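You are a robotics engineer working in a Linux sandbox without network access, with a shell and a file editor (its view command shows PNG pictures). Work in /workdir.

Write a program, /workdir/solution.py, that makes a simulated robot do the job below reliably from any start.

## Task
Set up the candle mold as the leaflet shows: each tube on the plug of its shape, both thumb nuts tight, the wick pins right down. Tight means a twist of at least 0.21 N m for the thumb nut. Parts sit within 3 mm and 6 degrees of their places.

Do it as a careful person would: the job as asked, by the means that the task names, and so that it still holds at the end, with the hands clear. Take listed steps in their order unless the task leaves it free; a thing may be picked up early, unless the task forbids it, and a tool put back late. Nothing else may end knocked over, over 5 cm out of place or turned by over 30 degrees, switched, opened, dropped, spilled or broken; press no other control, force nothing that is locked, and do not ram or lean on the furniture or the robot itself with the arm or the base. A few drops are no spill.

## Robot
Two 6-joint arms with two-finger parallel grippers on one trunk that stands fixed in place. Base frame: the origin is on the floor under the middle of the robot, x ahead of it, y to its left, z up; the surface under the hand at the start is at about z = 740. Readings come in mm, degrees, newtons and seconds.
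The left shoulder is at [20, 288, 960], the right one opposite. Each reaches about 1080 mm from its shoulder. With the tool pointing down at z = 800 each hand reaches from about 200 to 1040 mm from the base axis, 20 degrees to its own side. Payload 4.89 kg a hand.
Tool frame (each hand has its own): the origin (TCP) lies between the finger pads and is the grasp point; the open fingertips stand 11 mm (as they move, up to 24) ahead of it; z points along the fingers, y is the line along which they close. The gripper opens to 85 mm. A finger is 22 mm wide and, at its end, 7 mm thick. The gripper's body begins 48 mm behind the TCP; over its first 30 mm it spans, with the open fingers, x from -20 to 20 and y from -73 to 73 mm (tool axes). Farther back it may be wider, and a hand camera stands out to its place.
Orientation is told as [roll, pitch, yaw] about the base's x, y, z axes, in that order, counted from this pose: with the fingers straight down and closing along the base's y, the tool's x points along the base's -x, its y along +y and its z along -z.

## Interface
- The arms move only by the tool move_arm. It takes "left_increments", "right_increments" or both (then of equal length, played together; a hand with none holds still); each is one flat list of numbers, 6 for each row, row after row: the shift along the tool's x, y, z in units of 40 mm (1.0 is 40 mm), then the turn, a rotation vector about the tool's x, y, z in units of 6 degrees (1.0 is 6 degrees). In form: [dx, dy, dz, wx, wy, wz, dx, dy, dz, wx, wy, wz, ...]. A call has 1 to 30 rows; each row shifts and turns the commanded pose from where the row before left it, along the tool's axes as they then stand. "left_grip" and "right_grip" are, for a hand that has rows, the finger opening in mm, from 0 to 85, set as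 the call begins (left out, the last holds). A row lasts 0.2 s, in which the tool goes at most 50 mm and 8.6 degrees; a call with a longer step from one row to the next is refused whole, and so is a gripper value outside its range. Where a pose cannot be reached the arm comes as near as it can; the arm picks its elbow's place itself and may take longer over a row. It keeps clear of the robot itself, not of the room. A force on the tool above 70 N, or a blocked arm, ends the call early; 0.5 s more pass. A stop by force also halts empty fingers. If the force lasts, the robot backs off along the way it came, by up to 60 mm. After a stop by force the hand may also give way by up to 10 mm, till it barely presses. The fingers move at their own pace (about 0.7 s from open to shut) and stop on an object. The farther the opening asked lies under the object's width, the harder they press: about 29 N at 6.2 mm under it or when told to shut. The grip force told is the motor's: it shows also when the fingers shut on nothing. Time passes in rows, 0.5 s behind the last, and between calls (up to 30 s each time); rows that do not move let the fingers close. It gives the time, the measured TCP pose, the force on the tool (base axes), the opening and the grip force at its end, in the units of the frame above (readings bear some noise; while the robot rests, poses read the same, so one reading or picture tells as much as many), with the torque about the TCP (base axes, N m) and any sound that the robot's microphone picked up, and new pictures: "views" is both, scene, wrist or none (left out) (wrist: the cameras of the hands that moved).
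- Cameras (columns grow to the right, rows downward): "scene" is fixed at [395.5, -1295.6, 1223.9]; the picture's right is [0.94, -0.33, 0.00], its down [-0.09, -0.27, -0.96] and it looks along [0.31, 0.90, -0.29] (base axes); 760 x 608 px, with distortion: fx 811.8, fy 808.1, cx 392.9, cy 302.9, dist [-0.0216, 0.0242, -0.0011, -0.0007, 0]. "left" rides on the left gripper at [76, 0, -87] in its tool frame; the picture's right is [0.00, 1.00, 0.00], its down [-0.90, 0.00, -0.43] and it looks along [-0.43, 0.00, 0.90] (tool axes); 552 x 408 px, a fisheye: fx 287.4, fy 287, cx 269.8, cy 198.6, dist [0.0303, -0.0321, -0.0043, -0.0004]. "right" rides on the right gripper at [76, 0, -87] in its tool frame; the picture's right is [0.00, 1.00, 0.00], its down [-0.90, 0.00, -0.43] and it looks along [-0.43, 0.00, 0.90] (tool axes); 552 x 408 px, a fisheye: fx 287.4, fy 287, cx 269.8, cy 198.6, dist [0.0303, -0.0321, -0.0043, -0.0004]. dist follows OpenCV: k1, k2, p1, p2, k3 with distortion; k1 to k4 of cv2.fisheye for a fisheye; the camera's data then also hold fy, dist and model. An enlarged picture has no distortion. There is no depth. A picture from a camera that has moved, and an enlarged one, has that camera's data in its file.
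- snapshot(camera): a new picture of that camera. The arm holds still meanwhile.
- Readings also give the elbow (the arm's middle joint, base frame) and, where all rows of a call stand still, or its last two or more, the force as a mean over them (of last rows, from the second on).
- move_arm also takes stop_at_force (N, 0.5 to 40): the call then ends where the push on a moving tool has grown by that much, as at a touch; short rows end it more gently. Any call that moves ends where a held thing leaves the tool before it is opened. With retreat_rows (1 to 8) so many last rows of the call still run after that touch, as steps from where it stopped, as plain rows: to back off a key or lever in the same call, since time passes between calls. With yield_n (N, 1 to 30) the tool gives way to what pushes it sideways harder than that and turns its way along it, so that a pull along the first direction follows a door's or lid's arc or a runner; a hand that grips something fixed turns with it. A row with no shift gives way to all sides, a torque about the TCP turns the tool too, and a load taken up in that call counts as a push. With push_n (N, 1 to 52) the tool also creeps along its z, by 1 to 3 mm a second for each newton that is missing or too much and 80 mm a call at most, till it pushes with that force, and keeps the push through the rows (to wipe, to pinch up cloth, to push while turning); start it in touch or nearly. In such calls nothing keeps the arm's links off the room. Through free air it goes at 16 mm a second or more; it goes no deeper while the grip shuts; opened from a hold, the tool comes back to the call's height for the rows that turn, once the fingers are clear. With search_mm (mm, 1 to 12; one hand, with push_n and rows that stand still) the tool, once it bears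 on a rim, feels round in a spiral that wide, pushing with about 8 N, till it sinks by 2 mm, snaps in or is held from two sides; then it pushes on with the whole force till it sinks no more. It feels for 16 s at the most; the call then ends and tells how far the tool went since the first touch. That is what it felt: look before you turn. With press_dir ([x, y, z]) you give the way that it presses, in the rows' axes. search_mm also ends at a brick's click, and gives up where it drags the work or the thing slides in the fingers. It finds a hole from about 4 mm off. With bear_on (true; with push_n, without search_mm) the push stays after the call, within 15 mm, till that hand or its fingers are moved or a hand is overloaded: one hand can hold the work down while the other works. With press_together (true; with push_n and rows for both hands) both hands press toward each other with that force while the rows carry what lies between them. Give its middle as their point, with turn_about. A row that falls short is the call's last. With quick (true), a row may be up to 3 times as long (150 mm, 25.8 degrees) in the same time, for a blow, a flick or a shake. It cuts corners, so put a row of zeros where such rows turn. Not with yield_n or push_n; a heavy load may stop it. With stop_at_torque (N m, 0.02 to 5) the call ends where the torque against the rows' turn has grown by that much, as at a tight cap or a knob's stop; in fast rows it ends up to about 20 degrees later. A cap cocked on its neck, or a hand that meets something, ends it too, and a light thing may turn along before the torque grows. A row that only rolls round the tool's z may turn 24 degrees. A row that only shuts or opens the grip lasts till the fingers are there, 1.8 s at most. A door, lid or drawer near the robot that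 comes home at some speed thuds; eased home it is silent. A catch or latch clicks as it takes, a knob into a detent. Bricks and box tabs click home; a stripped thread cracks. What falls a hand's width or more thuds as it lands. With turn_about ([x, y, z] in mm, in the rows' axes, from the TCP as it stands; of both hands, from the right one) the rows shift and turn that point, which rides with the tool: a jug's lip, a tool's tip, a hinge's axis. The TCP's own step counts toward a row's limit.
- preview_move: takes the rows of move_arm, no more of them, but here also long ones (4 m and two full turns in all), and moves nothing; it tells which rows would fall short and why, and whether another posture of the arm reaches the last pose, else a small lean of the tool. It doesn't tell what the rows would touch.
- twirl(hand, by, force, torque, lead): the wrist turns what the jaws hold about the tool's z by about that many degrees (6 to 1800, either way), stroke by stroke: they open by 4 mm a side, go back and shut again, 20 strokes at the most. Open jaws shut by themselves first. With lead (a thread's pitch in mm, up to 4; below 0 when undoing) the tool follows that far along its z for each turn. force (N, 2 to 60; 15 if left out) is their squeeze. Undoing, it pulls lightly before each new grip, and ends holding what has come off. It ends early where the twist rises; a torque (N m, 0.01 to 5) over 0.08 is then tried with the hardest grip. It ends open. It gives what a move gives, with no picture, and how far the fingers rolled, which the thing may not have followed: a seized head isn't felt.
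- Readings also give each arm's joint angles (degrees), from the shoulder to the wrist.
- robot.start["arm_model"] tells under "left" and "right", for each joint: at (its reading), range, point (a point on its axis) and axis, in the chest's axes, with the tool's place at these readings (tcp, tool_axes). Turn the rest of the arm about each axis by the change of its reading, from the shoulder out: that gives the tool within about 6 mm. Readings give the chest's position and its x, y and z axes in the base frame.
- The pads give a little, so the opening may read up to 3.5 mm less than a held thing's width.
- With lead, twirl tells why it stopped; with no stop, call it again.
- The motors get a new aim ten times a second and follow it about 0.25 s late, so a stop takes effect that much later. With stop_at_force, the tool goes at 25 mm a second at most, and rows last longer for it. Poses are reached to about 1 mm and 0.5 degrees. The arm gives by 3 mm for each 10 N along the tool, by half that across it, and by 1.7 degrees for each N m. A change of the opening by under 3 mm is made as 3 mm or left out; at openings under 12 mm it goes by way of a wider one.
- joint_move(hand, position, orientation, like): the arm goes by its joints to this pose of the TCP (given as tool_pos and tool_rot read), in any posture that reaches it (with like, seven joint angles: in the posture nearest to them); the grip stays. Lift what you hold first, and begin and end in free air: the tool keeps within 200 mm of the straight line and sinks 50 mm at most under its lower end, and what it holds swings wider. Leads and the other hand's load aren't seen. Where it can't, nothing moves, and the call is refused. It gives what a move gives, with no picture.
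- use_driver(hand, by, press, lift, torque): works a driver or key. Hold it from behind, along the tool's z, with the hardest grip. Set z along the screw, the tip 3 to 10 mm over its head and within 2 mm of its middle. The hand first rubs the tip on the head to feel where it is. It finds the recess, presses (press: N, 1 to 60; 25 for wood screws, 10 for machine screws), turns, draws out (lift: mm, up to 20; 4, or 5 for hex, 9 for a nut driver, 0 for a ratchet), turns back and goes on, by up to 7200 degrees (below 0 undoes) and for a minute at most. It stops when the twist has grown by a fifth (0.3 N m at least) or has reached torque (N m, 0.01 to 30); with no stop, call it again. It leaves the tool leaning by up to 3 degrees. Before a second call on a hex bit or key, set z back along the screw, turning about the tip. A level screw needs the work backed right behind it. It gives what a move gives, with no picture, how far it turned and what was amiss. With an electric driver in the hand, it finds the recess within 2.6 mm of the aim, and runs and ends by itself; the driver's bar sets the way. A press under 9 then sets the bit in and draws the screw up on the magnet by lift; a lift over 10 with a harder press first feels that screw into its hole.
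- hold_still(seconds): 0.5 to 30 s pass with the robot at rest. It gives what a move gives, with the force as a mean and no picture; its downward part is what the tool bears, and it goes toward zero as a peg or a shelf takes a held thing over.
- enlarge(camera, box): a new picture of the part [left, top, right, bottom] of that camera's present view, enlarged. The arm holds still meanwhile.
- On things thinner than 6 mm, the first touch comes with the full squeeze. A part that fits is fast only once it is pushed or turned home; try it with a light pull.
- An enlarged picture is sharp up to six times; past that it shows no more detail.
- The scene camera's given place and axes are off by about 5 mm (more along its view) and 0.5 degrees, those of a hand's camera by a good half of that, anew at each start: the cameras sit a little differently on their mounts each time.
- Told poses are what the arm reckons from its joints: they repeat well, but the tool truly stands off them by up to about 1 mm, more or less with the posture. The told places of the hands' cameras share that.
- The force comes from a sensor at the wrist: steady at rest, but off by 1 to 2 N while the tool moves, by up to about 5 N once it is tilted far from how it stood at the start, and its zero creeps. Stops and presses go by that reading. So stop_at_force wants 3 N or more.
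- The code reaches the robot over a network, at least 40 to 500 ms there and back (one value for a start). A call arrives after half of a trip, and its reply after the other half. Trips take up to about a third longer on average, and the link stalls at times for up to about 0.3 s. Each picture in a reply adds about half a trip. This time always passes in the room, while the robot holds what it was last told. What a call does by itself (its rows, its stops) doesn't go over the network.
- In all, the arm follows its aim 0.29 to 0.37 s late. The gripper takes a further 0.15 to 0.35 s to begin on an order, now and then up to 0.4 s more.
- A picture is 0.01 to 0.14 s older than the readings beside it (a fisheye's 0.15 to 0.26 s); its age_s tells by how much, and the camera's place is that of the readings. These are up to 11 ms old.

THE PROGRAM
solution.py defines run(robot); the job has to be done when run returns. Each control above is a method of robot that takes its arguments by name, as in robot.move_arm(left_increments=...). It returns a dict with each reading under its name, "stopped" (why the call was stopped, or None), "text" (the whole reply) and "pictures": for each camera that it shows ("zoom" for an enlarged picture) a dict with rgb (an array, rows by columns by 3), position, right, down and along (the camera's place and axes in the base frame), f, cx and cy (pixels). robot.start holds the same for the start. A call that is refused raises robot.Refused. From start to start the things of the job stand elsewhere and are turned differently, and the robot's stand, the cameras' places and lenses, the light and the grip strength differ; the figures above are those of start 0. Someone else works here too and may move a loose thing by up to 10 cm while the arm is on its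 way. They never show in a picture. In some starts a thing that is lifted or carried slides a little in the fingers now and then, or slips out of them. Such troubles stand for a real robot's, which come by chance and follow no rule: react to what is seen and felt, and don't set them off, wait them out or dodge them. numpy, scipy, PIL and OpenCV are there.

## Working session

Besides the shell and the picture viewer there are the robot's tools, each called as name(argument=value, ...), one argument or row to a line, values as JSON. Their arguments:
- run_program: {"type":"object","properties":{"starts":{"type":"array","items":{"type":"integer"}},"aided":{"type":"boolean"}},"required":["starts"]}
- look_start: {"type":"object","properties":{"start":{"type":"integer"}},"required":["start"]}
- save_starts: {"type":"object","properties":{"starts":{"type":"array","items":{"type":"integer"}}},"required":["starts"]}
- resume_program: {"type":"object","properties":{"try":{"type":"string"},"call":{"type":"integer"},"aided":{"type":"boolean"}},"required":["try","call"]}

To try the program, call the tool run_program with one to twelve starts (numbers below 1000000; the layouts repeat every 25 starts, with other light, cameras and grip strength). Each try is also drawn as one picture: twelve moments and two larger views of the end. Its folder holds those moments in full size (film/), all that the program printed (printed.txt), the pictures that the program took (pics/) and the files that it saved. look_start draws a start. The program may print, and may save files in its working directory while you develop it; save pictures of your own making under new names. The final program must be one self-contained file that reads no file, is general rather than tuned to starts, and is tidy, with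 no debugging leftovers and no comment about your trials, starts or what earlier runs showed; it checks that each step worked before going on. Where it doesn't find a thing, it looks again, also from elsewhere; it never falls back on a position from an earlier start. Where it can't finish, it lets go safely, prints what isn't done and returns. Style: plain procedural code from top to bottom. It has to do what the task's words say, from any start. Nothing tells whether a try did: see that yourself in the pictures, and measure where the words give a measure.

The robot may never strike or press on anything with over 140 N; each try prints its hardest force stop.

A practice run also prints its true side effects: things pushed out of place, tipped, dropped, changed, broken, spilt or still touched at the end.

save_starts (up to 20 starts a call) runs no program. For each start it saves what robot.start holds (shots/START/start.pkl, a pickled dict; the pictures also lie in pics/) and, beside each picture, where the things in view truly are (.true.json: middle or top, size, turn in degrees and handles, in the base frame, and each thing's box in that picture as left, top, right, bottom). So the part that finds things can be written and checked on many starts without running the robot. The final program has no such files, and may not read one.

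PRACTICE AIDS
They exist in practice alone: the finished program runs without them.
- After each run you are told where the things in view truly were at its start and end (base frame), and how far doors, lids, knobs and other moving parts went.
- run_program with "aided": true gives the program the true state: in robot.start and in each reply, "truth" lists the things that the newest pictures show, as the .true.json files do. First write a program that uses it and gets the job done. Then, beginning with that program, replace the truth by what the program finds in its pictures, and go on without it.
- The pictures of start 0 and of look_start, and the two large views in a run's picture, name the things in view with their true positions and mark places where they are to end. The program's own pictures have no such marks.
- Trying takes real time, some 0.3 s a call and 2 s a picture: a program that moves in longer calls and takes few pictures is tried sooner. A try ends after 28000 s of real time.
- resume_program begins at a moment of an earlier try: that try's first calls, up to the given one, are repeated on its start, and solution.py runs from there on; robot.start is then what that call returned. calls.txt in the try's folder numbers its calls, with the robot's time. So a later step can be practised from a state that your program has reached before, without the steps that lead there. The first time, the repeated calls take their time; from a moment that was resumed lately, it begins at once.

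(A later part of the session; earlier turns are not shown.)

```bash
cd /workdir; cat > show.py <<'E'
import json,glob,pickle,sys
import numpy as np
for s in range(25):
    d=pickle.load(open(f'shots/{s}/start.pkl','rb'))
    if s==0:
        for k,v in d.items():
            if k not in('pictures',): print(k,':',v)
        print({k:{a:(b if a!='rgb' else b.shape) for a,b in v.items()} for k,v in d['pictures'].items()})
    print('==',s,d['left_tool_pos'],d['right_tool_pos'],np.round(d['pictures']['scene']['position']),np.round(d['pictures']['scene']['along'],2))
    seen={}
    for c in('scene','left','right'):
        for t in json.load(open(f'shots/{s}/pics/000_{c}.true.json'))['things']:
            seen[(t['name'],tuple(t['centre']))]=t
    for k,t in sorted(seen.items()):
        print('   ',t['name'],t['centre'],t['size'],t['yaw'],t['tilt'],t['foot_top_z'])
E
python3 show.py | cut -c1-3000
```

```text
stopped : None
text : clock: 0.0
left_tool_pos: [544.7, 134.7, 1096.5]
left_tool_rot: [0.1, -0.1, -0.1]
left_contact_force: [0.0, 0.0, 0.0]
left_torque: [0.0, 0.0, 0.0]
left_finger_gap: 85.3
left_grasp_force: 0.2
left_joint angles: [16.7, 7.6, 0.0, 88.7, 96.3, 90.1, 16.6]
left_elbow: [112.0, 397.2, 1381.1]
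right_tool_pos: [550.8, -251.6, 1015.6]
right_tool_rot: [0.0, 0.0, 0.0]
right_contact_force: [0.0, 0.0, 0.0]
right_torque: [0.0, 0.0, 0.0]
right_finger_gap: 85.3
right_grasp_force: 0.0
right_joint angles: [4.0, 4.1, 0.0, 104.8, 108.8, 90.0, 4.0]
right_elbow: [89.1, -411.1, 1383.9]
chest position: [-0.0, -0.1, 960.1]
chest axes: [[1.0, -0.0004, 0.0], [0.0004, 1.0, 0.0], [0.0, 0.0, 1.0]]
clock : 0.0
left_tool_pos : [544.7, 134.7, 1096.5]
left_tool_rot : [0.1, -0.1, -0.1]
left_contact_force : [0.0, 0.0, 0.0]
left_torque : [0.0, 0.0, 0.0]
left_finger_gap : 85.3
left_grasp_force : 0.2
left_joint angles : [16.7, 7.6, 0.0, 88.7, 96.3, 90.1, 16.6]
left_elbow : [112.0, 397.2, 1381.1]
right_tool_pos : [550.8, -251.6, 1015.6]
right_tool_rot : [0.0, 0.0, 0.0]
right_contact_force : [0.0, 0.0, 0.0]
right_torque : [0.0, 0.0, 0.0]
right_finger_gap : 85.3
right_grasp_force : 0.0
right_joint angles : [4.0, 4.1, 0.0, 104.8, 108.8, 90.0, 4.0]
right_elbow : [89.1, -411.1, 1383.9]
chest position : [-0.0, -0.1, 960.1]
chest axes : [[1.0, -0.0004, 0.0], [0.0004, 1.0, 0.0], [0.0, 0.0, 1.0]]
arm_model : {'left': {'at': [16.73, 7.6, 0.0, 88.65, 96.28, 90.1, 16.63], 'range': [[-170.0, 170.0], [-95.0, 112.0], [0.0, 0.0], [2.0, 164.0], [-66.0, 273.0], [-170.0, 170.0], [-175.0, 175.0]], 'point': [[60.0, 420.0, 0.0], [20.3, 287.8, 0.0], [20.3, 287.8, 0.0], [111.8, 397.1, 421.3], [485.0, 284.9, 378.5], [448.4, 163.3, 378.5], [544.3, 134.7, 278.6]], 'axis': [[0.0, 0.0, -1.0], [0.2879, 0.9577, 0.0], [0.0, 0.0, 0.0], [0.2879, 0.9577, 0.0], [-0.2879, -0.9577, 0.0], [0.9577, -0.2879, 0.0004], [-0.0009, -0.0015, 1.0]], 'slides': [False, False, False, False, False, False, False], 'tcp': [544.4, 134.9, 136.5], 'tool_axes': [[-1.0, 0.0018, -0.0009], [0.0018, 1.0, 0.0015], [0.0009, 0.0015, -1.0]]}, 'right': {'at':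 [3.99, 4.06, 0.0, 104.76, 108.84, 90.0, 4.01], 'range': [[-170.0, 170.0], [-95.0, 112.0], [0.0, 0.0], [2.0, 164.0], [-66.0, 273.0], [-170.0, 170.0], [-175.0, 175.0]], 'point': [[60.0, -420.0, 0.0], [50.4, -282.3, 0.0], [50.4, -282.3, 0.0], [89.5, -410.9, 423.9], [459.7, -385.1, 297.5], [450.8, -258.4, 297.5], [550.6, -251.4, 197.5]], 'axis': [[0.0, 0.0, 1.0], [-0.0696, 0.9976, 0.0], [0.0, 0.0, 0.0], [-0.0696, 0.9976, 0.0], [0.0696, -0.9976, 0.0], [-0.9976, -0.0696, -0.0005], [0.0005, 0.0001, -1.0]], 'slides': [False, False, False, False, False, False, False], 'tcp': [550.7, -251.4, 55.5], 'tool_axes': [[-1.0, 0.0004, -0.0005], [0.0004, 1.0, 0.0001], [0.0005, 0.0001, -1.0]]}}
{'scene': {'position': array([  395.5, -1295.6,  1223.9]), 'right': array([ 0.945, -0.327,  0.   ]), 'down': array([-0.0945, -0.2731, -0.9573]), 'along': array([ 0.3131,  0.9047, -0.289 ]), 'f': 811.8, 'cx': 392.9, 'cy': 302.9, 'fy': 808.1, 'dist': array([-0.0216,  0.0242, -0.0011, -0.0007,  0.    ]), 'model': 'radial', 'age_s': 0.118, 'rgb': (608, 760, 3)}, 'right': {'position': array([ 474.7, -252. , 1101.8]), 'right': array([ 7.e-04,  1.e+00, -1.e-04]), 'down': array([ 9.022e-01, -5.000e-04,  4.314e-01]), 'along': array([ 4.314e-01, -5.000e-04, -9.022e-01]), 'f': 287.4, 'cx': 269.8, 'cy': 198.6, 'fy': 287.0, 'dist': array([ 0.0303, -0.0321, -0.0043, -0.0004]), 'model': 'fisheye', 'age_s': 0.191, 'rgb': (408, 552, 3)}, 'left': {'position': array([ 468.6,  136.4, 1184.5]), 'right': array([0.0022, 1.    , 0.0011]), 'down': array([ 0.9018, -0.0025,  0.4321]), 'along': array([ 4.321e-01,  1.000e-04, -9.018e-01]), 'f': 287.4, 'cx': 269.8, 'cy': 198.6, 'fy': 287.0, 'dist': array([ 0.0303, -0.0321, -0.0043, -0.0004]), 'model': 'fisheye', 'age_s': 0.223, 'rgb': (408, 552, 3)}}
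== 0 [544.7, 134.7, 1096.5] [550.8, -251.6, 1015.6] [  396. -1296.  1224.] [ 0.31  0.9  -0.29]
    clamp bar [826.0, -479.0, 760.0] [280.0, 24.0, 12.0] 174.0 0 [754.0, 766.0]
    hexagonal mold tube [778.0, 198.0, 777.0] [58.0, 50.0, 75.0] -79.0 0 [740.0, 815.0]
    mold base [763.0, -26.0, 805.0] [300.0, 100.0, 131.0] -79.0 0 [740.0, 871.0]
    mold seal [802.0, -381.0, 762.0] [280.0, 58.0, 16.0] -4.0 0 [754.0, 770.0]
    parts rest [800.0, -413.0, 747.0] [182.0, 135.0, 14.0] -4.0 0 [740.0, 754.0]
    round mold tube [939.0, 239.0, 777.0] [49.0, 49.0, 75.0] -18.0 0 [740.0, 815.0]
    square mold tube [944.0, 67.0, 777.0] [50.0, 50.0, 75.0] 3.0 0 [740.0, 815.0]
    thumb nut [705.0, -246.0, 748.0] [29.0, 29.0, 16.0] -55.0 0 [740.0, 756.0]
    thumb nut [802.0, -221.0, 748.0] [29.0, 29.0, 16.0] -92.0 0 [740.0, 756.0]
    wick pin [903.0, -157.0, 802.0] [15.0, 15.0, 112.0] -67.0 2 [746.0, 858.0]
    wick pin [921.0, -206.0, 802.0] [15.0, 15.0, 112.0] -67.0 2 [746.0, 858.0]
    wick pin [942.0, -250.0, 802.0] [15.0, 15.0, 112.0] -67.0 2 [746.0, 858.0]
== 1 [566.9, 194.9, 1087.0] [532.9, -376.8, 1089.9] [   46. -1370.  1212.] [ 0.51  0.82 -0.26]
    clamp bar [833.0, -611.0, 754.0] [280.0, 24.0, 12.0] -138.0 3 [740.0, 767.0]
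    hexagonal mold tube [937.0, -41.0, 777.0] [58.0, 50.0, 75.0] -82.0 0 [740.0, 815.0]
    mold base [732.0, -109.0, 805.0] [300.0, 100.0, 131.0] 97.0 0 [740.0, 871.0]
    mold seal [845.0, -440.0, 762.0] [280.0, 58.0, 16.0] 0.0 0 [754.0, 770.0]
    round mold tube [864.0, 181.0, 777.0] [49.0, 49.0, 75.0] 73.0 0 [740.0, 815.0]
    square mold tube [919.0, 92.0, 777.0] [50.0, 50.0, 75.0] 29.0 0 [740.0, 815.0]
    thumb nut [649.0, -362.0, 748.0] [29.0, 29.0, 16.0] -99.0 0 [740.0, 756.0]
    thumb nut [778.0, -368.0, 748.0] [29.0, 29.0, 16.0] -79.0 0 [740.0, 756.0]
    wick pin [880.0, -230.0, 802.0] [15.0, 15.0, 112.0] -89.0 2 [746.0, 858.0]
    wick pin [881.0, -179.0, 802.0] [15.0, 15.0, 112.0] -89.0 2 [746.0, 858.0]
    wick pin [883.0, -279.0, 802.0] [15.0, 15.0, 112.0] -89.0 2 [746.0, 858.0]
== 2 [567.7, 262.3, 1054.4] [576.3, -296.9, 1052.5] [   85. -1617.  1449.] [ 0.41  0.84 -0.35]
    clamp bar [858.0, -564.0, 746.0] [280.0, 24.0, 12.0] -8.0 0 [740.0, 752.0]
    hexagonal mold tube [839.0, 92.0, 777.0] [58.0, 50.0, 75.0] 128.0 0 [740.0, 815.0]
    mold base [674.0, -65.0, 805.0] [300.0, 100.0, 131.0] -21.0 0 [740.0, 871.0]
    mold seal [927.0, -423.0, 762.0] [280.0, 58.0, 16.0] 170.0 0 [754.0, 770.0]
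    parts rest [839.0, -420.0, 747.0] [182.0, 135.0, 14.0] 0.0 0 [740.0, 754.0]
    round mold tube [739.0, 192.0, 777.0] [49.0, 49.0, 75.0] -56.0 0 [740.0, 815.0]
    square mold tube [929.0, 89.0, 777.0] [50.0, 50.0, 75.0] -104.0 0 [740.0, 815.0]
    thumb nut [703.0, -306.0, 748.0] [29.0, 29.0, 16.0] -91.0 0 [740.0, 756.0]
    thumb nut [729.0, -249.0, 748.0] [29.0, 29.0, 16.0] -122.0 0 [740.0, 756.0]
    wick pin [893.0, -77.0, 802.0] [15.0, 15.0, 112.0] -76.0 2 [746.0, 858.0]
    wick pin [903.0, -128.0, 802.0] [15.0, 15.0, 112.0] -76.0 2 [746.0, 858.0]
    wick pin [916.0, -174.0, 802.0] [15.0, 15.0, 112.0] -76.0 2 [746.0, 858.0]
== 3 [539.5, 151.9, 1085.6] [557.1, -390.6, 1089.3] [ 174.  515. 1096.] [ 0.66 -0.72 -0.21]
    clamp bar [869.0, -620.0, 746.0] [280.0, 24.0, 12.0] 180.0 0 [740.0, 752.0]
    hexagonal mold tube [696.0, 53.0, 777.0] [58.0, 50.0, 75.0] -146.0 0 [740.0, 815.0]
    mold base [679.0, -136.0, 805.0] [300.0, 100.0, 131.0] 158.0 0 [740.0, 871.0]
    mold seal [843.0, -413.0, 762.0] [280.0, 58.0, 16.0] -2.0 0 [754.0, 770.0]
    parts rest [842.0, -445.0, 747.0] [182.0, 135.0, 14.0] -2.0 0 [740.0, 754.0]
    round mold tube [881.0, 120.0, 777.0] [49.0, 49.0, 75.0] -159.0 0 [740.0, 815.0]
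    square mold tube [927.0, -50.0, 777.0] [50.0, 50.0, 75.0] 136.0 0 [740.0, 815.0]
    thumb nut [628.0, -280.0, 748.0] [29.0, 29.0, 16.0] -107.0 0 [740.0, 756.0]
    thumb nut [744.0, -306.0, 748.0] [29.0, 29.0, 16.0] -62.0 0 [740.0, 756.0]
    wick pin [903.0, -290.0, 802.0] [15.0, 15.0, 112.0] -101.0 2 [746.0, 858.0]
    wick pin [911.0, -241.0, 802.0] [15.0, 15.0, 112.0] -101.0 2 [746.0, 858.0]
    wick pin [923.0, -191.0, 802.0] [15.0, 15.0, 112.0] -101.0 2 [746.0, 858.0]
== 4 [684.6, 308.3, 1062.1] [509.2, -234.6, 1051.5] [ 250.  571. 1270.] [ 0.57 -0.7  -0.42]
    clamp bar [799.0, -455.0, 760.0] [280.0, 24.0, 12.0] -175.0 0 [754.0, 766.0]
    hexagonal mold tube [756.0, 241.0, 777.0] [58.0, 50.0, 75.0] -9.0 0 [740.0, 815.0]
    mold base [743.0, -44.0, 805.0] [300.0, 100.0, 131.0] -178.0 0 [740.0, 871.0]
    mold seal [805.0, -359.0, 759.0] [280.0, 58.0, 16.0] -13.0 23 [740.0, 777.0]
    round mold tube [882.0, 203.0, 777.0] [49.0, 49.0, 75.0] -90.0 0 [740.0, 815.0]
    square mold tube [796.0, 125.0, 777.0] [50.0, 50.0, 75.0] -156.0 0 [740.0, 815.0]
    thumb nut [721.0, -148.0, 748.0] [29.0, 29.0, 16.0] -92.0 0 [740.0, 756.0]
    thumb nut [811.0, -317.0, 748.0] [29.0, 29.0, 16.0] -100.0 0 [740.0, 756.0]
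    wick pin [910.0, -212.0, 802.0] [15.0, 15.0, 112.0] -88.0 2 [746.0, 858.0]
    wick pin [910.0, -161.0, 802.0] [15.0, 15.0, 112.0] -87.0 2 [746.0, 858.0]
    wick pin [914.0, -260.0, 802.0] [15.0, 15.0, 112.0] -88.0 2 [746.0, 858.0]
== 5 [532.9, 173.8, 1066.3] [591.2, -448.7, 1048.4] [ 105. -786. 1191.] [ 0.67  0.64 -0.37]
    clamp bar [815.0, -539.0, 760.0] [280.0, 24.0, 12.0] -4.0 0 [754.0, 766.0]
    hexagonal mold tube [720.0, 22.0, 777.0] [58.0, 50.0, 75.0] -93.0 0 [740.0, 815.0]
    mold base [654.0, -173.0, 805.0] [300.0, 100.0, 131.0] -177.0 0 [740.0, 871.0]
    mold seal [820.0, -462.0, 762.0] [280.0, 58.0, 16.0] -4.0 0 [754.0, 770.0]
    parts rest [818.0, -494.0, 747.0] [182.0, 135.0, 14.0] -4.0 0 [740.0, 754.0]
    round mold tube [767.0, 177.0, 777.0] [49.0, 49.0, 75.0] 130.0 0 [740.0, 815.0]
    square mold tube [822.0, -52.0, 777.0] [50.0, 50.0, 75.0] -114.0 0 [740.0, 815.0]
    thumb nut [684.0, -390.0, 748.0] [29.0, 29.0, 16.0] -175.0 0 [740.0, 756.0]
    thumb nut [716.0, -332.0, 748.0] [29.0, 29.0, 16.0] -80.0 0 [740.0, 756.0]
    wick pin [891.0, -136.0, 802.0] [15.0, 15.0, 112.0] -79.0 2 [746.0, 858.0]
    wick pin [898.0, -187.0, 802.0] [15.0, 15.0, 112.0] -79.0 2 [746.0, 858.0]
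    wick pin [909.0, -234.0, 802.0] [15.0, 15.0, 112.0] -79.0 2 [746.0, 858.0]
== 6 [636.1, 195.8, 1071.0] [600.6, -346.2, 1049.3] [ 354.  648. 1226.] [ 0.47 -0.79 -0.4 ]
    clamp bar [737.0, -549.0, 746.0] [280.0, 24.0, 12.0] 32.0 0 [740.0, 752.0]
    hexagonal mold tube [704.0, 124.0, 777.0] [58.0, 50.0, 75.0] 72.0 0 [740.0, 815.0]
    mold base [690.0, -97.0, 805.0] [300.0, 100.0, 131.0] 26.0 0 [740.0, 871.0]
    mold seal [875.0, -375.0, 762.0] [280.0, 58.0, 16.0] -9.0 0 [754.0, 770.0]
    parts rest [870.0, -407.0, 747.0] [182.0, 135.0, 14.0] -9.0 0 [740.0, 754.0]
    round mold tube [736.0, 209.0, 777.0] [49.0, 49.0, 75.0] 16.0 0 [740.0, 815.0]
    square mold tube [876.0, 246.0, 777.0] [50.0, 50.0, 75.0] -48.0 0 [740.0, 815.0]
    thumb nut [613.0, -267.0, 748.0] [29.0, 29.0, 16.0] -148.0 0 [740.0, 756.0]
    thumb nut [912.0, -275.0, 748.0] [29.0, 29.0, 16.0] 57.0 0 [740.0, 756.0]
    wick pin [893.0, -181.0, 802.0] [15.0, 15.0, 112.0] -97.0 2 [746.0, 858.0]
    wick pin [897.0, -132.0, 802.0] [15.0, 15.0, 112.0] -97.0 2 [746.0, 858.0]
    wick pin [905.0, -82.0, 802.0] [15.0, 15.0, 112.0] -97.0 2 [746.0, 858.0]
== 7 [527.5, 189.5, 998.4] [581.2, -347.1, 1091.7] [ 266. -998. 1193.] [ 0.54  0.76 -0.38]
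    clamp bar [878.0, -597.0, 746.0] [280.0, 24.0, 12.0] 131.0 0 [740.0, 752.0]
    hexagonal mold tube [803.0, 156.0, 777.0] [58.0, 50.0, 75.0] 87.0 0 [740.0, 815.0]
    mold base [766.0, -48.0, 805.0] [300.0, 100.0, 131.0] -103.0 0 [740.0, 871.0]
    mold seal [906.0, -397.0, 762.0] [280.0, 58.0, 16.0] 6.0 0 [754.0, 770.0]
    round mold tube [900.0, 217.0, 777.0] [49.0, 49.0, 75.0] 104.0 0 [740.0, 815.0]
    square mold tube [952.0, 77.0, 777.0] [50.0, 50.0, 75.0] 122.0 0 [740.0, 815.0]
    thumb nut [666.0, -278.0, 748.0] [29.0, 29.0, 16.0] -67.0 0 [740.0, 756.0]
    thumb nut [783.0, -316.0, 748.0] [29.0, 29.0, 16.0] 96.0 0 [740.0, 756.0]
    wick pin [905.0, -206.0, 802.0] [15.0, 15.0, 112.0] -74.0 2 [746.0, 858.0]
    wick pin [916.0, -256.0, 802.0] [15.0, 15.0, 112.0] -74.0 2 [746.0, 858.0]
    wick pin [931.0, -302.0, 802.0] [15.0, 15.0, 112.0] -74.0 2 [746.0, 858.0]
== 8 [575.2, 278.1, 1024.7] [558.2, -223.1, 1075.6] [ 143. -883. 1093.] [ 0.69  0.69 -0.22]
    clamp bar [999.0, -481.0, 746.0] [280.0, 24.0, 12.0] -69.0 0 [740.0, 752.0]
    hexagonal mold tube [676.0, 146.0, 777.0] [58.0, 50.0, 75.0] -155.0 0 [740.0, 815.0]
    mold base [715.0, -53.0, 805.0] [300.0, 100.0, 131.0] 8.0 0 [740.0, 871.0]
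    mold seal [709.0, -360.0, 762.0] [280.0, 58.0, 16.0] -1.0 0 [754.0, 770.0]
    parts rest [724.0, -425.0, 747.0] [182.0, 135.0, 14.0] 3.0 0 [740.0, 754.0]
    round mold tube [872.0, 293.0, 777.0] [49.0, 49.0, 75.0] -107.0 0 [740.0, 815.0]
    square mold tube [878.0, 89.0, 777.0] [50.0, 50.0, 75.0] 22.0 0 [740.0, 815.0]
    thumb nut [622.0, -311.0, 748.0] [29.0, 29.0, 16.0] -87.0 0 [740.0, 756.0]
    thumb nut [783.0, -163.0, 748.0] [29.0, 29.0, 16.0] 126.0 0 [740.0, 756.0]
    wick pin [927.0, -213.0, 802.0] [15.0, 15.0, 112.0] -107.0 2 [746.0, 858.0]
    wick pin [940.0, -166.0, 802.0] [15.0, 15.0, 112.0] -107.0 2 [746.0, 858.0]
    wick pin [957.0, -118.0, 802.0] [15.0, 15.0, 112.0] -107.0 2 [746.0, 858.0]
== 9 [536.4, 162.3, 1073.6] [638.6, -382.6, 1097.7] [ 359. -992. 1123.] [ 0.45  0.84 -0.31]
    clamp bar [625.0, -383.0, 746.0] [280.0, 24.0, 12.0] -107.0 0 [740.0, 752.0]
    hexagonal mold tube [909.0, 50.0, 777.0] [58.0, 50.0, 75.0] -95.0 0 [740.0, 815.0]
    mold base [696.0, -105.0, 805.0] [300.0, 100.0, 131.0] -16.0 0 [740.0, 871.0]
    mold seal [991.0, -417.0, 748.0] [280.0, 58.0, 16.0] 91.0 0 [740.0, 756.0]
    parts rest [850.0, -455.0, 747.0] [182.0, 135.0, 14.0] 0.0 0 [740.0, 754.0]
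    round mold tube [827.0, 287.0, 777.0] [49.0, 49.0, 75.0] -155.0 0 [740.0, 815.0]
    square mold tube [914.0, 158.0, 777.0] [50.0, 50.0, 75.0] -63.0 0 [740.0, 815.0]
    thumb nut [744.0, -295.0, 748.0] [29.0, 29.0, 16.0] 29.0 0 [740.0, 756.0]
    thumb nut [856.0, -251.0, 748.0] [29.0, 29.0, 16.0] 16.0 0 [740.0, 756.0]
    wick pin [917.0, -278.0, 802.0] [15.0, 15.0, 112.0] -92.0 2 [746.0, 858.0]
    wick pin [917.0, -229.0, 802.0] [15.0, 15.0, 112.0] -92.0 2 [746.0, 858.0]
    wick pin [920.0, -178.0, 802.0] [15.0, 15.0, 112.0] -92.0 2 [746.0, 858.0]
== 10 [563.3, 247.8, 1077.0] [519.7, -210.4, 1047.0] [ 402. -983. 1138.] [ 0.44  0.84 -0.32]
    clamp bar [906.0, -541.0, 755.0] [280.0, 24.0, 12.0] -23.0 4 [740.0, 770.0]
    hexagonal mold tube [744.0, 164.0, 777.0] [58.0, 50.0, 75.0] -25.0 0 [740.0, 815.0]
    mold base [758.0, -62.0, 805.0] [300.0, 100.0, 131.0] -79.0 0 [740.0, 871.0]
    mold seal [803.0, -377.0, 762.0] [280.0, 58.0, 16.0] 177.0 0 [754.0, 770.0]
    parts rest [774.0, -417.0, 747.0] [182.0, 135.0, 14.0] -18.0 0 [740.0, 754.0]
    round mold tube [775.0, 290.0, 777.0] [49.0, 49.0, 75.0] -72.0 0 [740.0, 815.0]
    square mold tube [870.0, 139.0, 777.0] [50.0, 50.0, 75.0] 100.0 0 [740.0, 815.0]
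    thumb nut [721.0, -273.0, 748.0] [29.0, 29.0, 16.0] -108.0 0 [740.0, 756.0]
< truncated lines 178-185 >
...74.0, -89.0, 805.0] [300.0, 100.0, 131.0] 20.0 0 [740.0, 871.0]
    mold seal [894.0, -363.0, 762.0] [280.0, 58.0, 16.0] 5.0 0 [754.0, 770.0]
    parts rest [897.0, -395.0, 747.0] [182.0, 135.0, 14.0] 5.0 0 [740.0, 754.0]
    pin block [887.0, -165.0, 758.0] [150.0, 50.0, 36.0] -91.0 0 [740.0, 776.0]
    round mold tube [911.0, 262.0, 777.0] [49.0, 49.0, 75.0] 100.0 0 [740.0, 815.0]
    square mold tube [838.0, 191.0, 777.0] [50.0, 50.0, 75.0] -84.0 0 [740.0, 815.0]
    thumb nut [753.0, -276.0, 748.0] [29.0, 29.0, 16.0] -121.0 0 [740.0, 756.0]
    thumb nut [863.0, -280.0, 748.0] [29.0, 29.0, 16.0] 108.0 0 [740.0, 756.0]
    wick pin [885.0, -164.0, 802.0] [15.0, 15.0, 112.0] -91.0 2 [746.0, 858.0]
    wick pin [886.0, -213.0, 802.0] [15.0, 15.0, 112.0] -91.0 2 [746.0, 858.0]
    wick pin [888.0, -113.0, 802.0] [15.0, 15.0, 112.0] -91.0 2 [746.0, 858.0]
== 12 [544.5, 132.8, 1103.2] [557.2, -234.5, 1027.2] [ 296.  614. 1203.] [ 0.54 -0.76 -0.35]
    clamp bar [814.0, -556.0, 746.0] [280.0, 24.0, 12.0] 172.0 0 [740.0, 752.0]
    hexagonal mold tube [728.0, 137.0, 777.0] [58.0, 50.0, 75.0] -64.0 0 [740.0, 815.0]
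    mold base [668.0, -108.0, 805.0] [300.0, 100.0, 131.0] -145.0 0 [740.0, 871.0]
    mold seal [924.0, -373.0, 762.0] [280.0, 58.0, 16.0] 7.0 0 [754.0, 770.0]
    parts rest [865.0, -402.0, 747.0] [182.0, 135.0, 14.0] 1.0 0 [740.0, 754.0]
    round mold tube [833.0, 258.0, 777.0] [49.0, 49.0, 75.0] -163.0 0 [740.0, 815.0]
    square mold tube [861.0, 27.0, 777.0] [50.0, 50.0, 75.0] 89.0 0 [740.0, 815.0]
    thumb nut [727.0, -279.0, 748.0] [29.0, 29.0, 16.0] 25.0 0 [740.0, 756.0]
    thumb nut [880.0, -264.0, 748.0] [29.0, 29.0, 16.0] -73.0 0 [740.0, 756.0]
    wick pin [914.0, -91.0, 802.0] [15.0, 15.0, 112.0] -81.0 2 [746.0, 858.0]
    wick pin [920.0, -142.0, 802.0] [15.0, 15.0, 112.0] -81.0 2 [746.0, 858.0]
    wick pin [930.0, -190.0, 802.0] [15.0, 15.0, 112.0] -81.0 2 [746.0, 858.0]
== 13 [543.5, 136.0, 1074.7] [586.3, -367.0, 1001.0] [ 151.  580. 1224.] [ 0.69 -0.64 -0.34]
    clamp bar [811.0, -520.0, 746.0] [280.0, 24.0, 12.0] 2.0 0 [740.0, 752.0]
    hexagonal mold tube [850.0, 125.0, 777.0] [58.0, 50.0, 75.0] 0.0 0 [740.0, 815.0]
    mold base [684.0, -66.0, 805.0] [300.0, 100.0, 131.0] 149.0 0 [740.0, 871.0]
    mold seal [860.0, -370.0, 762.0] [280.0, 58.0, 16.0] -171.0 0 [754.0, 770.0]
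    parts rest [874.0, -400.0, 747.0] [182.0, 135.0, 14.0] 1.0 0 [740.0, 754.0]
    round mold tube [738.0, 218.0, 777.0] [49.0, 49.0, 75.0] 179.0 0 [740.0, 815.0]
    square mold tube [896.0, 230.0, 777.0] [50.0, 50.0, 75.0] -78.0 0 [740.0, 815.0]
    thumb nut [653.0, -245.0, 748.0] [29.0, 29.0, 16.0] 32.0 0 [740.0, 756.0]
    thumb nut [784.0, -266.0, 748.0] [29.0, 29.0, 16.0] -179.0 0 [740.0, 756.0]
    wick pin [929.0, -265.0, 802.0] [15.0, 15.0, 112.0] -113.0 2 [746.0, 858.0]
    wick pin [946.0, -220.0, 802.0] [15.0, 15.0, 112.0] -113.0 2 [746.0, 858.0]
    wick pin [969.0, -173.0, 802.0] [15.0, 15.0, 112.0] -113.0 2 [746.0, 858.0]
== 14 [591.7, 295.5, 1005.4] [550.4, -246.0, 1016.3] [ 120. -768. 1071.] [ 0.63  0.75 -0.21]
    clamp bar [782.0, -386.0, 760.0] [280.0, 24.0, 12.0] 167.0 0 [754.0, 766.0]
    hexagonal mold tube [814.0, 152.0, 777.0] [58.0, 50.0, 75.0] 65.0 0 [740.0, 815.0]
    mold base [681.0, 103.0, 805.0] [300.0, 100.0, 131.0] 90.0 0 [740.0, 871.0]
    mold seal [702.0, -156.0, 748.0] [280.0, 58.0, 16.0] -167.0 0 [740.0, 756.0]
    parts rest [813.0, -371.0, 747.0] [182.0, 135.0, 14.0] 18.0 0 [740.0, 754.0]
    round mold tube [901.0, 249.0, 777.0] [49.0, 49.0, 75.0] -131.0 0 [740.0, 815.0]
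    square mold tube [948.0, 135.0, 777.0] [50.0, 50.0, 75.0] -165.0 0 [740.0, 815.0]
    thumb nut [769.0, -249.0, 748.0] [29.0, 29.0, 16.0] -91.0 0 [740.0, 756.0]
    thumb nut [833.0, -246.0, 748.0] [29.0, 29.0, 16.0] -97.0 0 [740.0, 756.0]
    wick pin [913.0, -175.0, 802.0] [15.0, 15.0, 112.0] -87.0 2 [746.0, 858.0]
    wick pin [913.0, -124.0, 802.0] [15.0, 15.0, 112.0] -87.0 2 [746.0, 858.0]
    wick pin [918.0, -224.0, 802.0] [15.0, 15.0, 112.0] -87.0 2 [746.0, 858.0]
== 15 [658.3, 195.4, 1048.8] [671.6, -278.2, 1010.4] [   4.  764. 1266.] [ 0.67 -0.68 -0.3 ]
    clamp bar [812.0, -493.0, 746.0] [280.0, 24.0, 12.0] 14.0 0 [740.0, 752.0]
    hexagonal mold tube [724.0, 149.0, 777.0] [58.0, 50.0, 75.0] -71.0 0 [740.0, 815.0]
    mold base [799.0, -15.0, 805.0] [300.0, 100.0, 131.0] -6.0 0 [740.0, 871.0]
    mold seal [924.0, -380.0, 762.0] [280.0, 58.0, 16.0] -6.0 0 [754.0, 770.0]
    parts rest [873.0, -403.0, 747.0] [182.0, 135.0, 14.0] 2.0 0 [740.0, 754.0]
    pin block [914.0, -209.0, 758.0] [150.0, 50.0, 36.0] -109.0 0 [740.0, 776.0]
    round mold tube [805.0, 234.0, 777.0] [49.0, 49.0, 75.0] -96.0 0 [740.0, 815.0]
    square mold tube [884.0, 127.0, 777.0] [50.0, 50.0, 75.0] -166.0 0 [740.0, 815.0]
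    thumb nut [706.0, -197.0, 748.0] [29.0, 29.0, 16.0] 143.0 0 [740.0, 756.0]
    thumb nut [785.0, -168.0, 748.0] [29.0, 29.0, 16.0] 6.0 0 [740.0, 756.0]
    wick pin [899.0, -255.0, 802.0] [15.0, 15.0, 112.0] -109.0 2 [746.0, 858.0]
    wick pin [913.0, -208.0, 802.0] [15.0, 15.0, 112.0] -109.0 2 [746.0, 858.0]
    wick pin [931.0, -160.0, 802.0] [15.0, 15.0, 112.0] -109.0 2 [746.0, 858.0]
== 16 [608.9, 192.1, 1100.0] [636.9, -315.6, 1008.4] [  96.  466. 1246.] [ 0.75 -0.56 -0.34]
    clamp bar [858.0, -537.0, 760.0] [280.0, 24.0, 12.0] 13.0 0 [754.0, 766.0]
    hexagonal mold tube [801.0, 134.0, 777.0] [58.0, 50.0, 75.0] 151.0 0 [740.0, 815.0]
    mold base [696.0, -73.0, 805.0] [300.0, 100.0, 131.0] 179.0 0 [740.0, 871.0]
    mold seal [738.0, -226.0, 748.0] [280.0, 58.0, 16.0] 167.0 0 [740.0, 756.0]
    parts rest [848.0, -494.0, 747.0] [182.0, 135.0, 14.0] 13.0 0 [740.0, 754.0]
    pin block [940.0, -265.0, 758.0] [150.0, 50.0, 36.0] -75.0 0 [740.0, 776.0]
    round mold tube [922.0, 229.0, 777.0] [49.0, 49.0, 75.0] 20.0 0 [740.0, 815.0]
    square mold tube [937.0, 123.0, 777.0] [50.0, 50.0, 75.0] -169.0 0 [740.0, 815.0]
    thumb nut [716.0, -319.0, 748.0] [29.0, 29.0, 16.0] 100.0 0 [740.0, 756.0]
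    thumb nut [814.0, -325.0, 748.0] [29.0, 29.0, 16.0] 101.0 0 [740.0, 756.0]
    wick pin [927.0, -215.0, 802.0] [15.0, 15.0, 112.0] -75.0 2 [746.0, 858.0]
    wick pin [938.0, -265.0, 802.0] [15.0, 15.0, 112.0] -75.0 2 [746.0, 858.0]
    wick pin [953.0, -312.0, 802.0] [15.0, 15.0, 112.0] -75.0 2 [746.0, 858.0]
== 17 [641.2, 217.3, 1035.8] [626.4, -341.4, 996.5] [ 216.  579. 1212.] [ 0.62 -0.71 -0.34]
    clamp bar [838.0, -526.0, 754.0] [280.0, 24.0, 12.0] -150.0 3 [740.0, 767.0]
    hexagonal mold tube [911.0, 118.0, 777.0] [58.0, 50.0, 75.0] -65.0 0 [740.0, 815.0]
    mold base [686.0, -100.0, 805.0] [300.0, 100.0, 131.0] -64.0 0 [740.0, 871.0]
    mold seal [854.0, -398.0, 762.0] [280.0, 58.0, 16.0] 5.0 0 [754.0, 770.0]
    parts rest [857.0, -430.0, 747.0] [182.0, 135.0, 14.0] 5.0 0 [740.0, 754.0]
    pin block [938.0, -206.0, 758.0] [150.0, 50.0, 36.0] -91.0 0 [740.0, 776.0]
    round mold tube [851.0, 268.0, 777.0] [49.0, 49.0, 75.0] -88.0 0 [740.0, 815.0]
    square mold tube [873.0, 6.0, 777.0] [50.0, 50.0, 75.0] -13.0 0 [740.0, 815.0]
    thumb nut [742.0, -307.0, 748.0] [29.0, 29.0, 16.0] 114.0 0 [740.0, 756.0]
    thumb nut [821.0, -295.0, 748.0] [29.0, 29.0, 16.0] -127.0 0 [740.0, 756.0]
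    wick pin [937.0, -255.0, 802.0] [15.0, 15.0, 112.0] -91.0 2 [746.0, 858.0]
    wick pin [937.0, -206.0, 802.0] [15.0, 15.0, 112.0] -91.0 2 [746.0, 858.0]
    wick pin [940.0, -155.0, 802.0] [15.0, 15.0, 112.0] -91.0 2 [746.0, 858.0]
== 18 [669.8, 187.2, 998.9] [581.5, -395.7, 1036.8] [ 100. -771. 1150.] [ 0.68  0.66 -0.32]
    clamp bar [787.0, -504.0, 746.0] [280.0, 24.0, 12.0] -180.0 0 [740.0, 752.0]
    hexagonal mold tube [687.0, 72.0, 777.0] [58.0, 50.0, 75.0] 131.0 0 [740.0, 815.0]
    mold base [687.0, -102.0, 805.0] [300.0, 100.0, 131.0] -165.0 0 [740.0, 871.0]
    mold seal [672.0, -373.0, 757.0] [280.0, 58.0, 16.0] 17.0 4 [740.0, 774.0]
    parts rest [846.0, -416.0, 747.0] [182.0, 135.0, 14.0] 3.0 0 [740.0, 754.0]
    round mold tube [768.0, 211.0, 777.0] [49.0, 49.0, 75.0] 5.0 0 [740.0, 815.0]
    square mold tube [797.0, 83.0, 777.0] [50.0, 50.0, 75.0] 20.0 0 [740.0, 815.0]
    thumb nut [745.0, -300.0, 748.0] [29.0, 29.0, 16.0] -87.0 0 [740.0, 756.0]
    thumb nut [790.0, -248.0, 748.0] [29.0, 29.0, 16.0] -63.0 0 [740.0, 756.0]
    wick pin [904.0, -221.0, 802.0] [15.0, 15.0, 112.0] -88.0 2 [746.0, 858.0]
    wick pin [905.0, -169.0, 802.0] [15.0, 15.0, 112.0] -88.0 2 [746.0, 858.0]
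    wick pin [908.0, -269.0, 802.0] [15.0, 15.0, 112.0] -88.0 2 [746.0, 858.0]
== 19 [504.3, 243.3, 1048.4] [591.5, -294.3, 1020.3] [  109. -1162.  1118.] [ 0.48  0.86 -0.19]
    clamp bar [759.0, -417.0, 760.0] [280.0, 24.0, 12.0] 8.0 0 [754.0, 766.0]
    hexagonal mold tube [764.0, 209.0, 777.0] [58.0, 50.0, 75.0] 105.0 0 [740.0, 815.0]
    mold base [642.0, -23.0, 805.0] [300.0, 100.0, 131.0] -96.0 0 [740.0, 871.0]
    mold seal [774.0, -335.0, 762.0] [280.0, 58.0, 16.0] -173.0 0 [754.0, 770.0]
    parts rest [780.0, -395.0, 747.0] [182.0, 135.0, 14.0] 4.0 0 [740.0, 754.0]
    pin block [794.0, -43.0, 758.0] [150.0, 50.0, 36.0] -83.0 0 [740.0, 776.0]
    round mold tube [860.0, 265.0, 777.0] [49.0, 49.0, 75.0] -124.0 0 [740.0, 815.0]
    square mold tube [868.0, 177.0, 777.0] [50.0, 50.0, 75.0] 63.0 0 [740.0, 815.0]
    thumb nut [637.0, -214.0, 748.0] [29.0, 29.0, 16.0] -109.0 0 [740.0, 756.0]
    thumb nut [791.0, -207.0, 748.0] [29.0, 29.0, 16.0] -65.0 0 [740.0, 756.0]
    wick pin [789.0, 8.0, 802.0] [15.0, 15.0, 112.0] -83.0 2 [746.0, 858.0]
    wick pin [793.0, -43.0, 802.0] [15.0, 15.0, 112.0] -83.0 2 [746.0, 858.0]
    wick pin [801.0, -92.0, 802.0] [15.0, 15.0, 112.0] -83.0 2 [746.0, 858.0]
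== 20 [677.2, 189.2, 1011.8] [589.7, -400.3, 1008.4] [ 110.  473. 1246.] [ 0.69 -0.61 -0.39]
    clamp bar [942.0, -525.0, 760.0] [280.0, 24.0, 12.0] 4.0 0 [754.0, 766.0]
    hexagonal mold tube [676.0, 75.0, 777.0] [58.0, 50.0, 75.0] 11.0 0 [740.0, 815.0]
    mold base [770.0, -127.0, 805.0] [300.0, 100.0, 131.0] -78.0 0 [740.0, 871.0]
    mold seal [819.0, -432.0, 760.0] [280.0, 58.0, 16.0] -175.0 5 [740.0, 780.0]
    parts rest [939.0, -480.0, 747.0] [182.0, 135.0, 14.0] 4.0 0 [740.0, 754.0]
    pin block [924.0, -277.0, 758.0] [150.0, 50.0, 36.0] -90.0 0 [740.0, 776.0]
    round mold tube [700.0, 231.0, 777.0] [49.0, 49.0, 75.0] 30.0 0 [740.0, 815.0]
    square mold tube [829.0, 112.0, 777.0] [50.0, 50.0, 75.0] 138.0 0 [740.0, 815.0]
    thumb nut [707.0, -342.0, 748.0] [29.0, 29.0, 16.0] -111.0 0 [740.0, 756.0]
    thumb nut [794.0, -390.0, 748.0] [29.0, 29.0, 16.0] -159.0 0 [740.0, 756.0]
    wick pin [922.0, -277.0, 802.0] [15.0, 15.0, 112.0] -90.0 2 [746.0, 858.0]
    wick pin [924.0, -325.0, 802.0] [15.0, 15.0, 112.0] -90.0 2 [746.0, 858.0]
    wick pin [925.0, -225.0, 802.0] [15.0, 15.0, 112.0] -90.0 2 [746.0, 858.0]
== 21 [591.1, 310.9, 1065.7] [529.5, -183.8, 1076.4] [ 266.  716. 1120.] [ 0.58 -0.78 -0.24]
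    clamp bar [753.0, -458.0, 746.0] [280.0, 24.0, 12.0] -43.0 0 [740.0, 752.0]
    hexagonal mold tube [712.0, 161.0, 777.0] [58.0, 50.0, 75.0] -54.0 0 [740.0, 815.0]
    mold base [664.0, -44.0, 805.0] [300.0, 100.0, 131.0] -151.0 0 [740.0, 871.0]
    mold seal [941.0, -279.0, 762.0] [280.0, 58.0, 16.0] -8.0 0 [754.0, 770.0]
    round mold tube [892.0, 312.0, 777.0] [49.0, 49.0, 75.0] 47.0 0 [740.0, 815.0]
    square mold tube [839.0, 168.0, 777.0] [50.0, 50.0, 75.0] -99.0 0 [740.0, 815.0]
    thumb nut [641.0, -212.0, 748.0] [29.0, 29.0, 16.0] 7.0 0 [740.0, 756.0]
    thumb nut [858.0, -179.0, 748.0] [29.0, 29.0, 16.0] -164.0 0 [740.0, 756.0]
    wick pin [874.0, -14.0, 802.0] [15.0, 15.0, 112.0] -87.0 2 [746.0, 858.0]
    wick pin [875.0, -65.0, 802.0] [15.0, 15.0, 112.0] -87.0 2 [746.0, 858.0]
    wick pin [879.0, -114.0, 802.0] [15.0, 15.0, 112.0] -87.0 2 [746.0, 858.0]
== 22 [534.6, 169.4, 1043.6] [508.0, -352.1, 1009.6] [  481. -1067.  1300.] [ 0.22  0.82 -0.52]
    clamp bar [751.0, -593.0, 753.0] [280.0, 24.0, 12.0] -140.0 3 [740.0, 767.0]
    hexagonal mold tube [913.0, -36.0, 777.0] [58.0, 50.0, 75.0] 13.0 0 [740.0, 815.0]
    mold base [702.0, -151.0, 805.0] [300.0, 100.0, 131.0] 11.0 0 [740.0, 871.0]
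    mold seal [746.0, -460.0, 762.0] [280.0, 58.0, 16.0] 18.0 0 [754.0, 770.0]
    parts rest [756.0, -490.0, 747.0] [182.0, 135.0, 14.0] 18.0 0 [740.0, 754.0]
    round mold tube [776.0, 293.0, 777.0] [49.0, 49.0, 75.0] -77.0 0 [740.0, 815.0]
    square mold tube [910.0, 179.0, 777.0] [50.0, 50.0, 75.0] 157.0 0 [740.0, 815.0]
    thumb nut [715.0, -278.0, 748.0] [29.0, 29.0, 16.0] -89.0 0 [740.0, 756.0]
    thumb nut [721.0, -342.0, 748.0] [29.0, 29.0, 16.0] 30.0 0 [740.0, 756.0]
    wick pin [936.0, -334.0, 802.0] [15.0, 15.0, 112.0] -99.0 2 [746.0, 858.0]
    wick pin [942.0, -286.0, 802.0] [15.0, 15.0, 112.0] -99.0 2 [746.0, 858.0]
    wick pin [952.0, -236.0, 802.0] [15.0, 15.0, 112.0] -99.0 2 [746.0, 858.0]
== 23 [556.2, 318.7, 1000.2] [606.5, -216.7, 1084.8] [ 159.  647. 1106.] [ 0.67 -0.7  -0.26]
    clamp bar [751.0, -523.0, 746.0] [280.0, 24.0, 12.0] -106.0 0 [740.0, 752.0]
    hexagonal mold tube [829.0, 110.0, 777.0] [58.0, 50.0, 75.0] 81.0 0 [740.0, 815.0]
    mold base [663.0, 40.0, 805.0] [300.0, 100.0, 131.0] 88.0 0 [740.0, 871.0]
    mold seal [697.0, -227.0, 759.0] [280.0, 58.0, 16.0] 150.0 5 [740.0, 778.0]
    parts rest [802.0, -332.0, 747.0] [182.0, 135.0, 14.0] -14.0 0 [740.0, 754.0]
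    round mold tube [675.0, 310.0, 777.0] [49.0, 49.0, 75.0] -110.0 0 [740.0, 815.0]
    square mold tube [932.0, 171.0, 777.0] [50.0, 50.0, 75.0] -59.0 0 [740.0, 815.0]
    thumb nut [738.0, -193.0, 748.0] [29.0, 29.0, 16.0] -104.0 0 [740.0, 756.0]
    thumb nut [820.0, -213.0, 748.0] [29.0, 29.0, 16.0] -104.0 0 [740.0, 756.0]
    wick pin [888.0, -32.0, 802.0] [15.0, 15.0, 112.0] -72.0 2 [746.0, 858.0]
    wick pin [902.0, -81.0, 802.0] [15.0, 15.0, 112.0] -72.0 2 [746.0, 858.0]
    wick pin [919.0, -127.0, 802.0] [15.0, 15.0, 112.0] -72.0 2 [746.0, 858.0]
== 24 [680.9, 331.6, 1028.8] [538.4, -273.5, 1101.6] [ 256.  602. 1301.] [ 0.57 -0.7  -0.43]
    clamp bar [848.0, -422.0, 760.0] [280.0, 24.0, 12.0] -159.0 0 [754.0, 766.0]
    hexagonal mold tube [694.0, 141.0, 777.0] [58.0, 50.0, 75.0] -87.0 0 [740.0, 815.0]
    mold base [691.0, 21.0, 805.0] [300.0, 100.0, 131.0] -178.0 0 [740.0, 871.0]
    mold seal [820.0, -544.0, 748.0] [280.0, 58.0, 16.0] -2.0 0 [740.0, 756.0]
    round mold tube [784.0, 148.0, 777.0] [49.0, 49.0, 75.0] 162.0 0 [740.0, 815.0]
    square mold tube [946.0, 227.0, 777.0] [50.0, 50.0, 75.0] 14.0 0 [740.0, 815.0]
    thumb nut [709.0, -233.0, 748.0] [29.0, 29.0, 16.0] -164.0 0 [740.0, 756.0]
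    thumb nut [813.0, -271.0, 748.0] [29.0, 29.0, 16.0] -29.0 0 [740.0, 756.0]
    wick pin [880.0, -115.0, 802.0] [15.0, 15.0, 112.0] -80.0 2 [746.0, 858.0]
    wick pin [887.0, -166.0, 802.0] [15.0, 15.0, 112.0] -80.0 2 [746.0, 858.0]
    wick pin [897.0, -214.0, 802.0] [15.0, 15.0, 112.0] -80.0 2 [746.0, 858.0]
```

```bash
cd /workdir; mkdir -p v; cat > mont.py <<'E'
import pickle,cv2,numpy as np
for k in range(3):
    ims=[]
    for s in range(k*9,k*9+9):
        if s<25:
            d=pickle.load(open(f'shots/{s}/start.pkl','rb'))
            im=d['pictures']['scene']['rgb'][:,:,::-1].copy()
            im=cv2.resize(im,(660,528),interpolation=cv2.INTER_AREA)
            cv2.putText(im,str(s),(10,30),0,1,(0,0,255),2)
        else: im=np.zeros((528,660,3),np.uint8)
        ims.append(im)
    cv2.imwrite(f'v/m{k}.jpg',np.vstack([np.hstack(ims[i*3:i*3+3]) for i in range(3)]))
E
python3 mont.py
cat > solution.py <<'E'
import numpy as np, cv2
def run(robot):
    p=robot.enlarge(camera='scene',box=[410,150,610,350])
    print(p['text'])
    print({k:v for k,v in p['pictures']['zoom'].items() if k!='rgb'}, p['pictures']['zoom']['rgb'].shape)
    p=robot.enlarge(camera='scene',box=[340,360,620,480])
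    p=robot.enlarge(camera='scene',box=[280,240,540,400])
    r=robot.joint_move(hand='left',position=[900,100,1000],orientation=[0,-40,0])
    print(r['text'])
    p=robot.snapshot(camera='left')
    print(p['text'])
    p=robot.enlarge(camera='left',box=[100,50,450,350])
    print({k:v for k,v in p['pictures']['zoom'].items() if k!='rgb'}, p['pictures']['zoom']['rgb'].shape)
E
```

```text
(no output)
```

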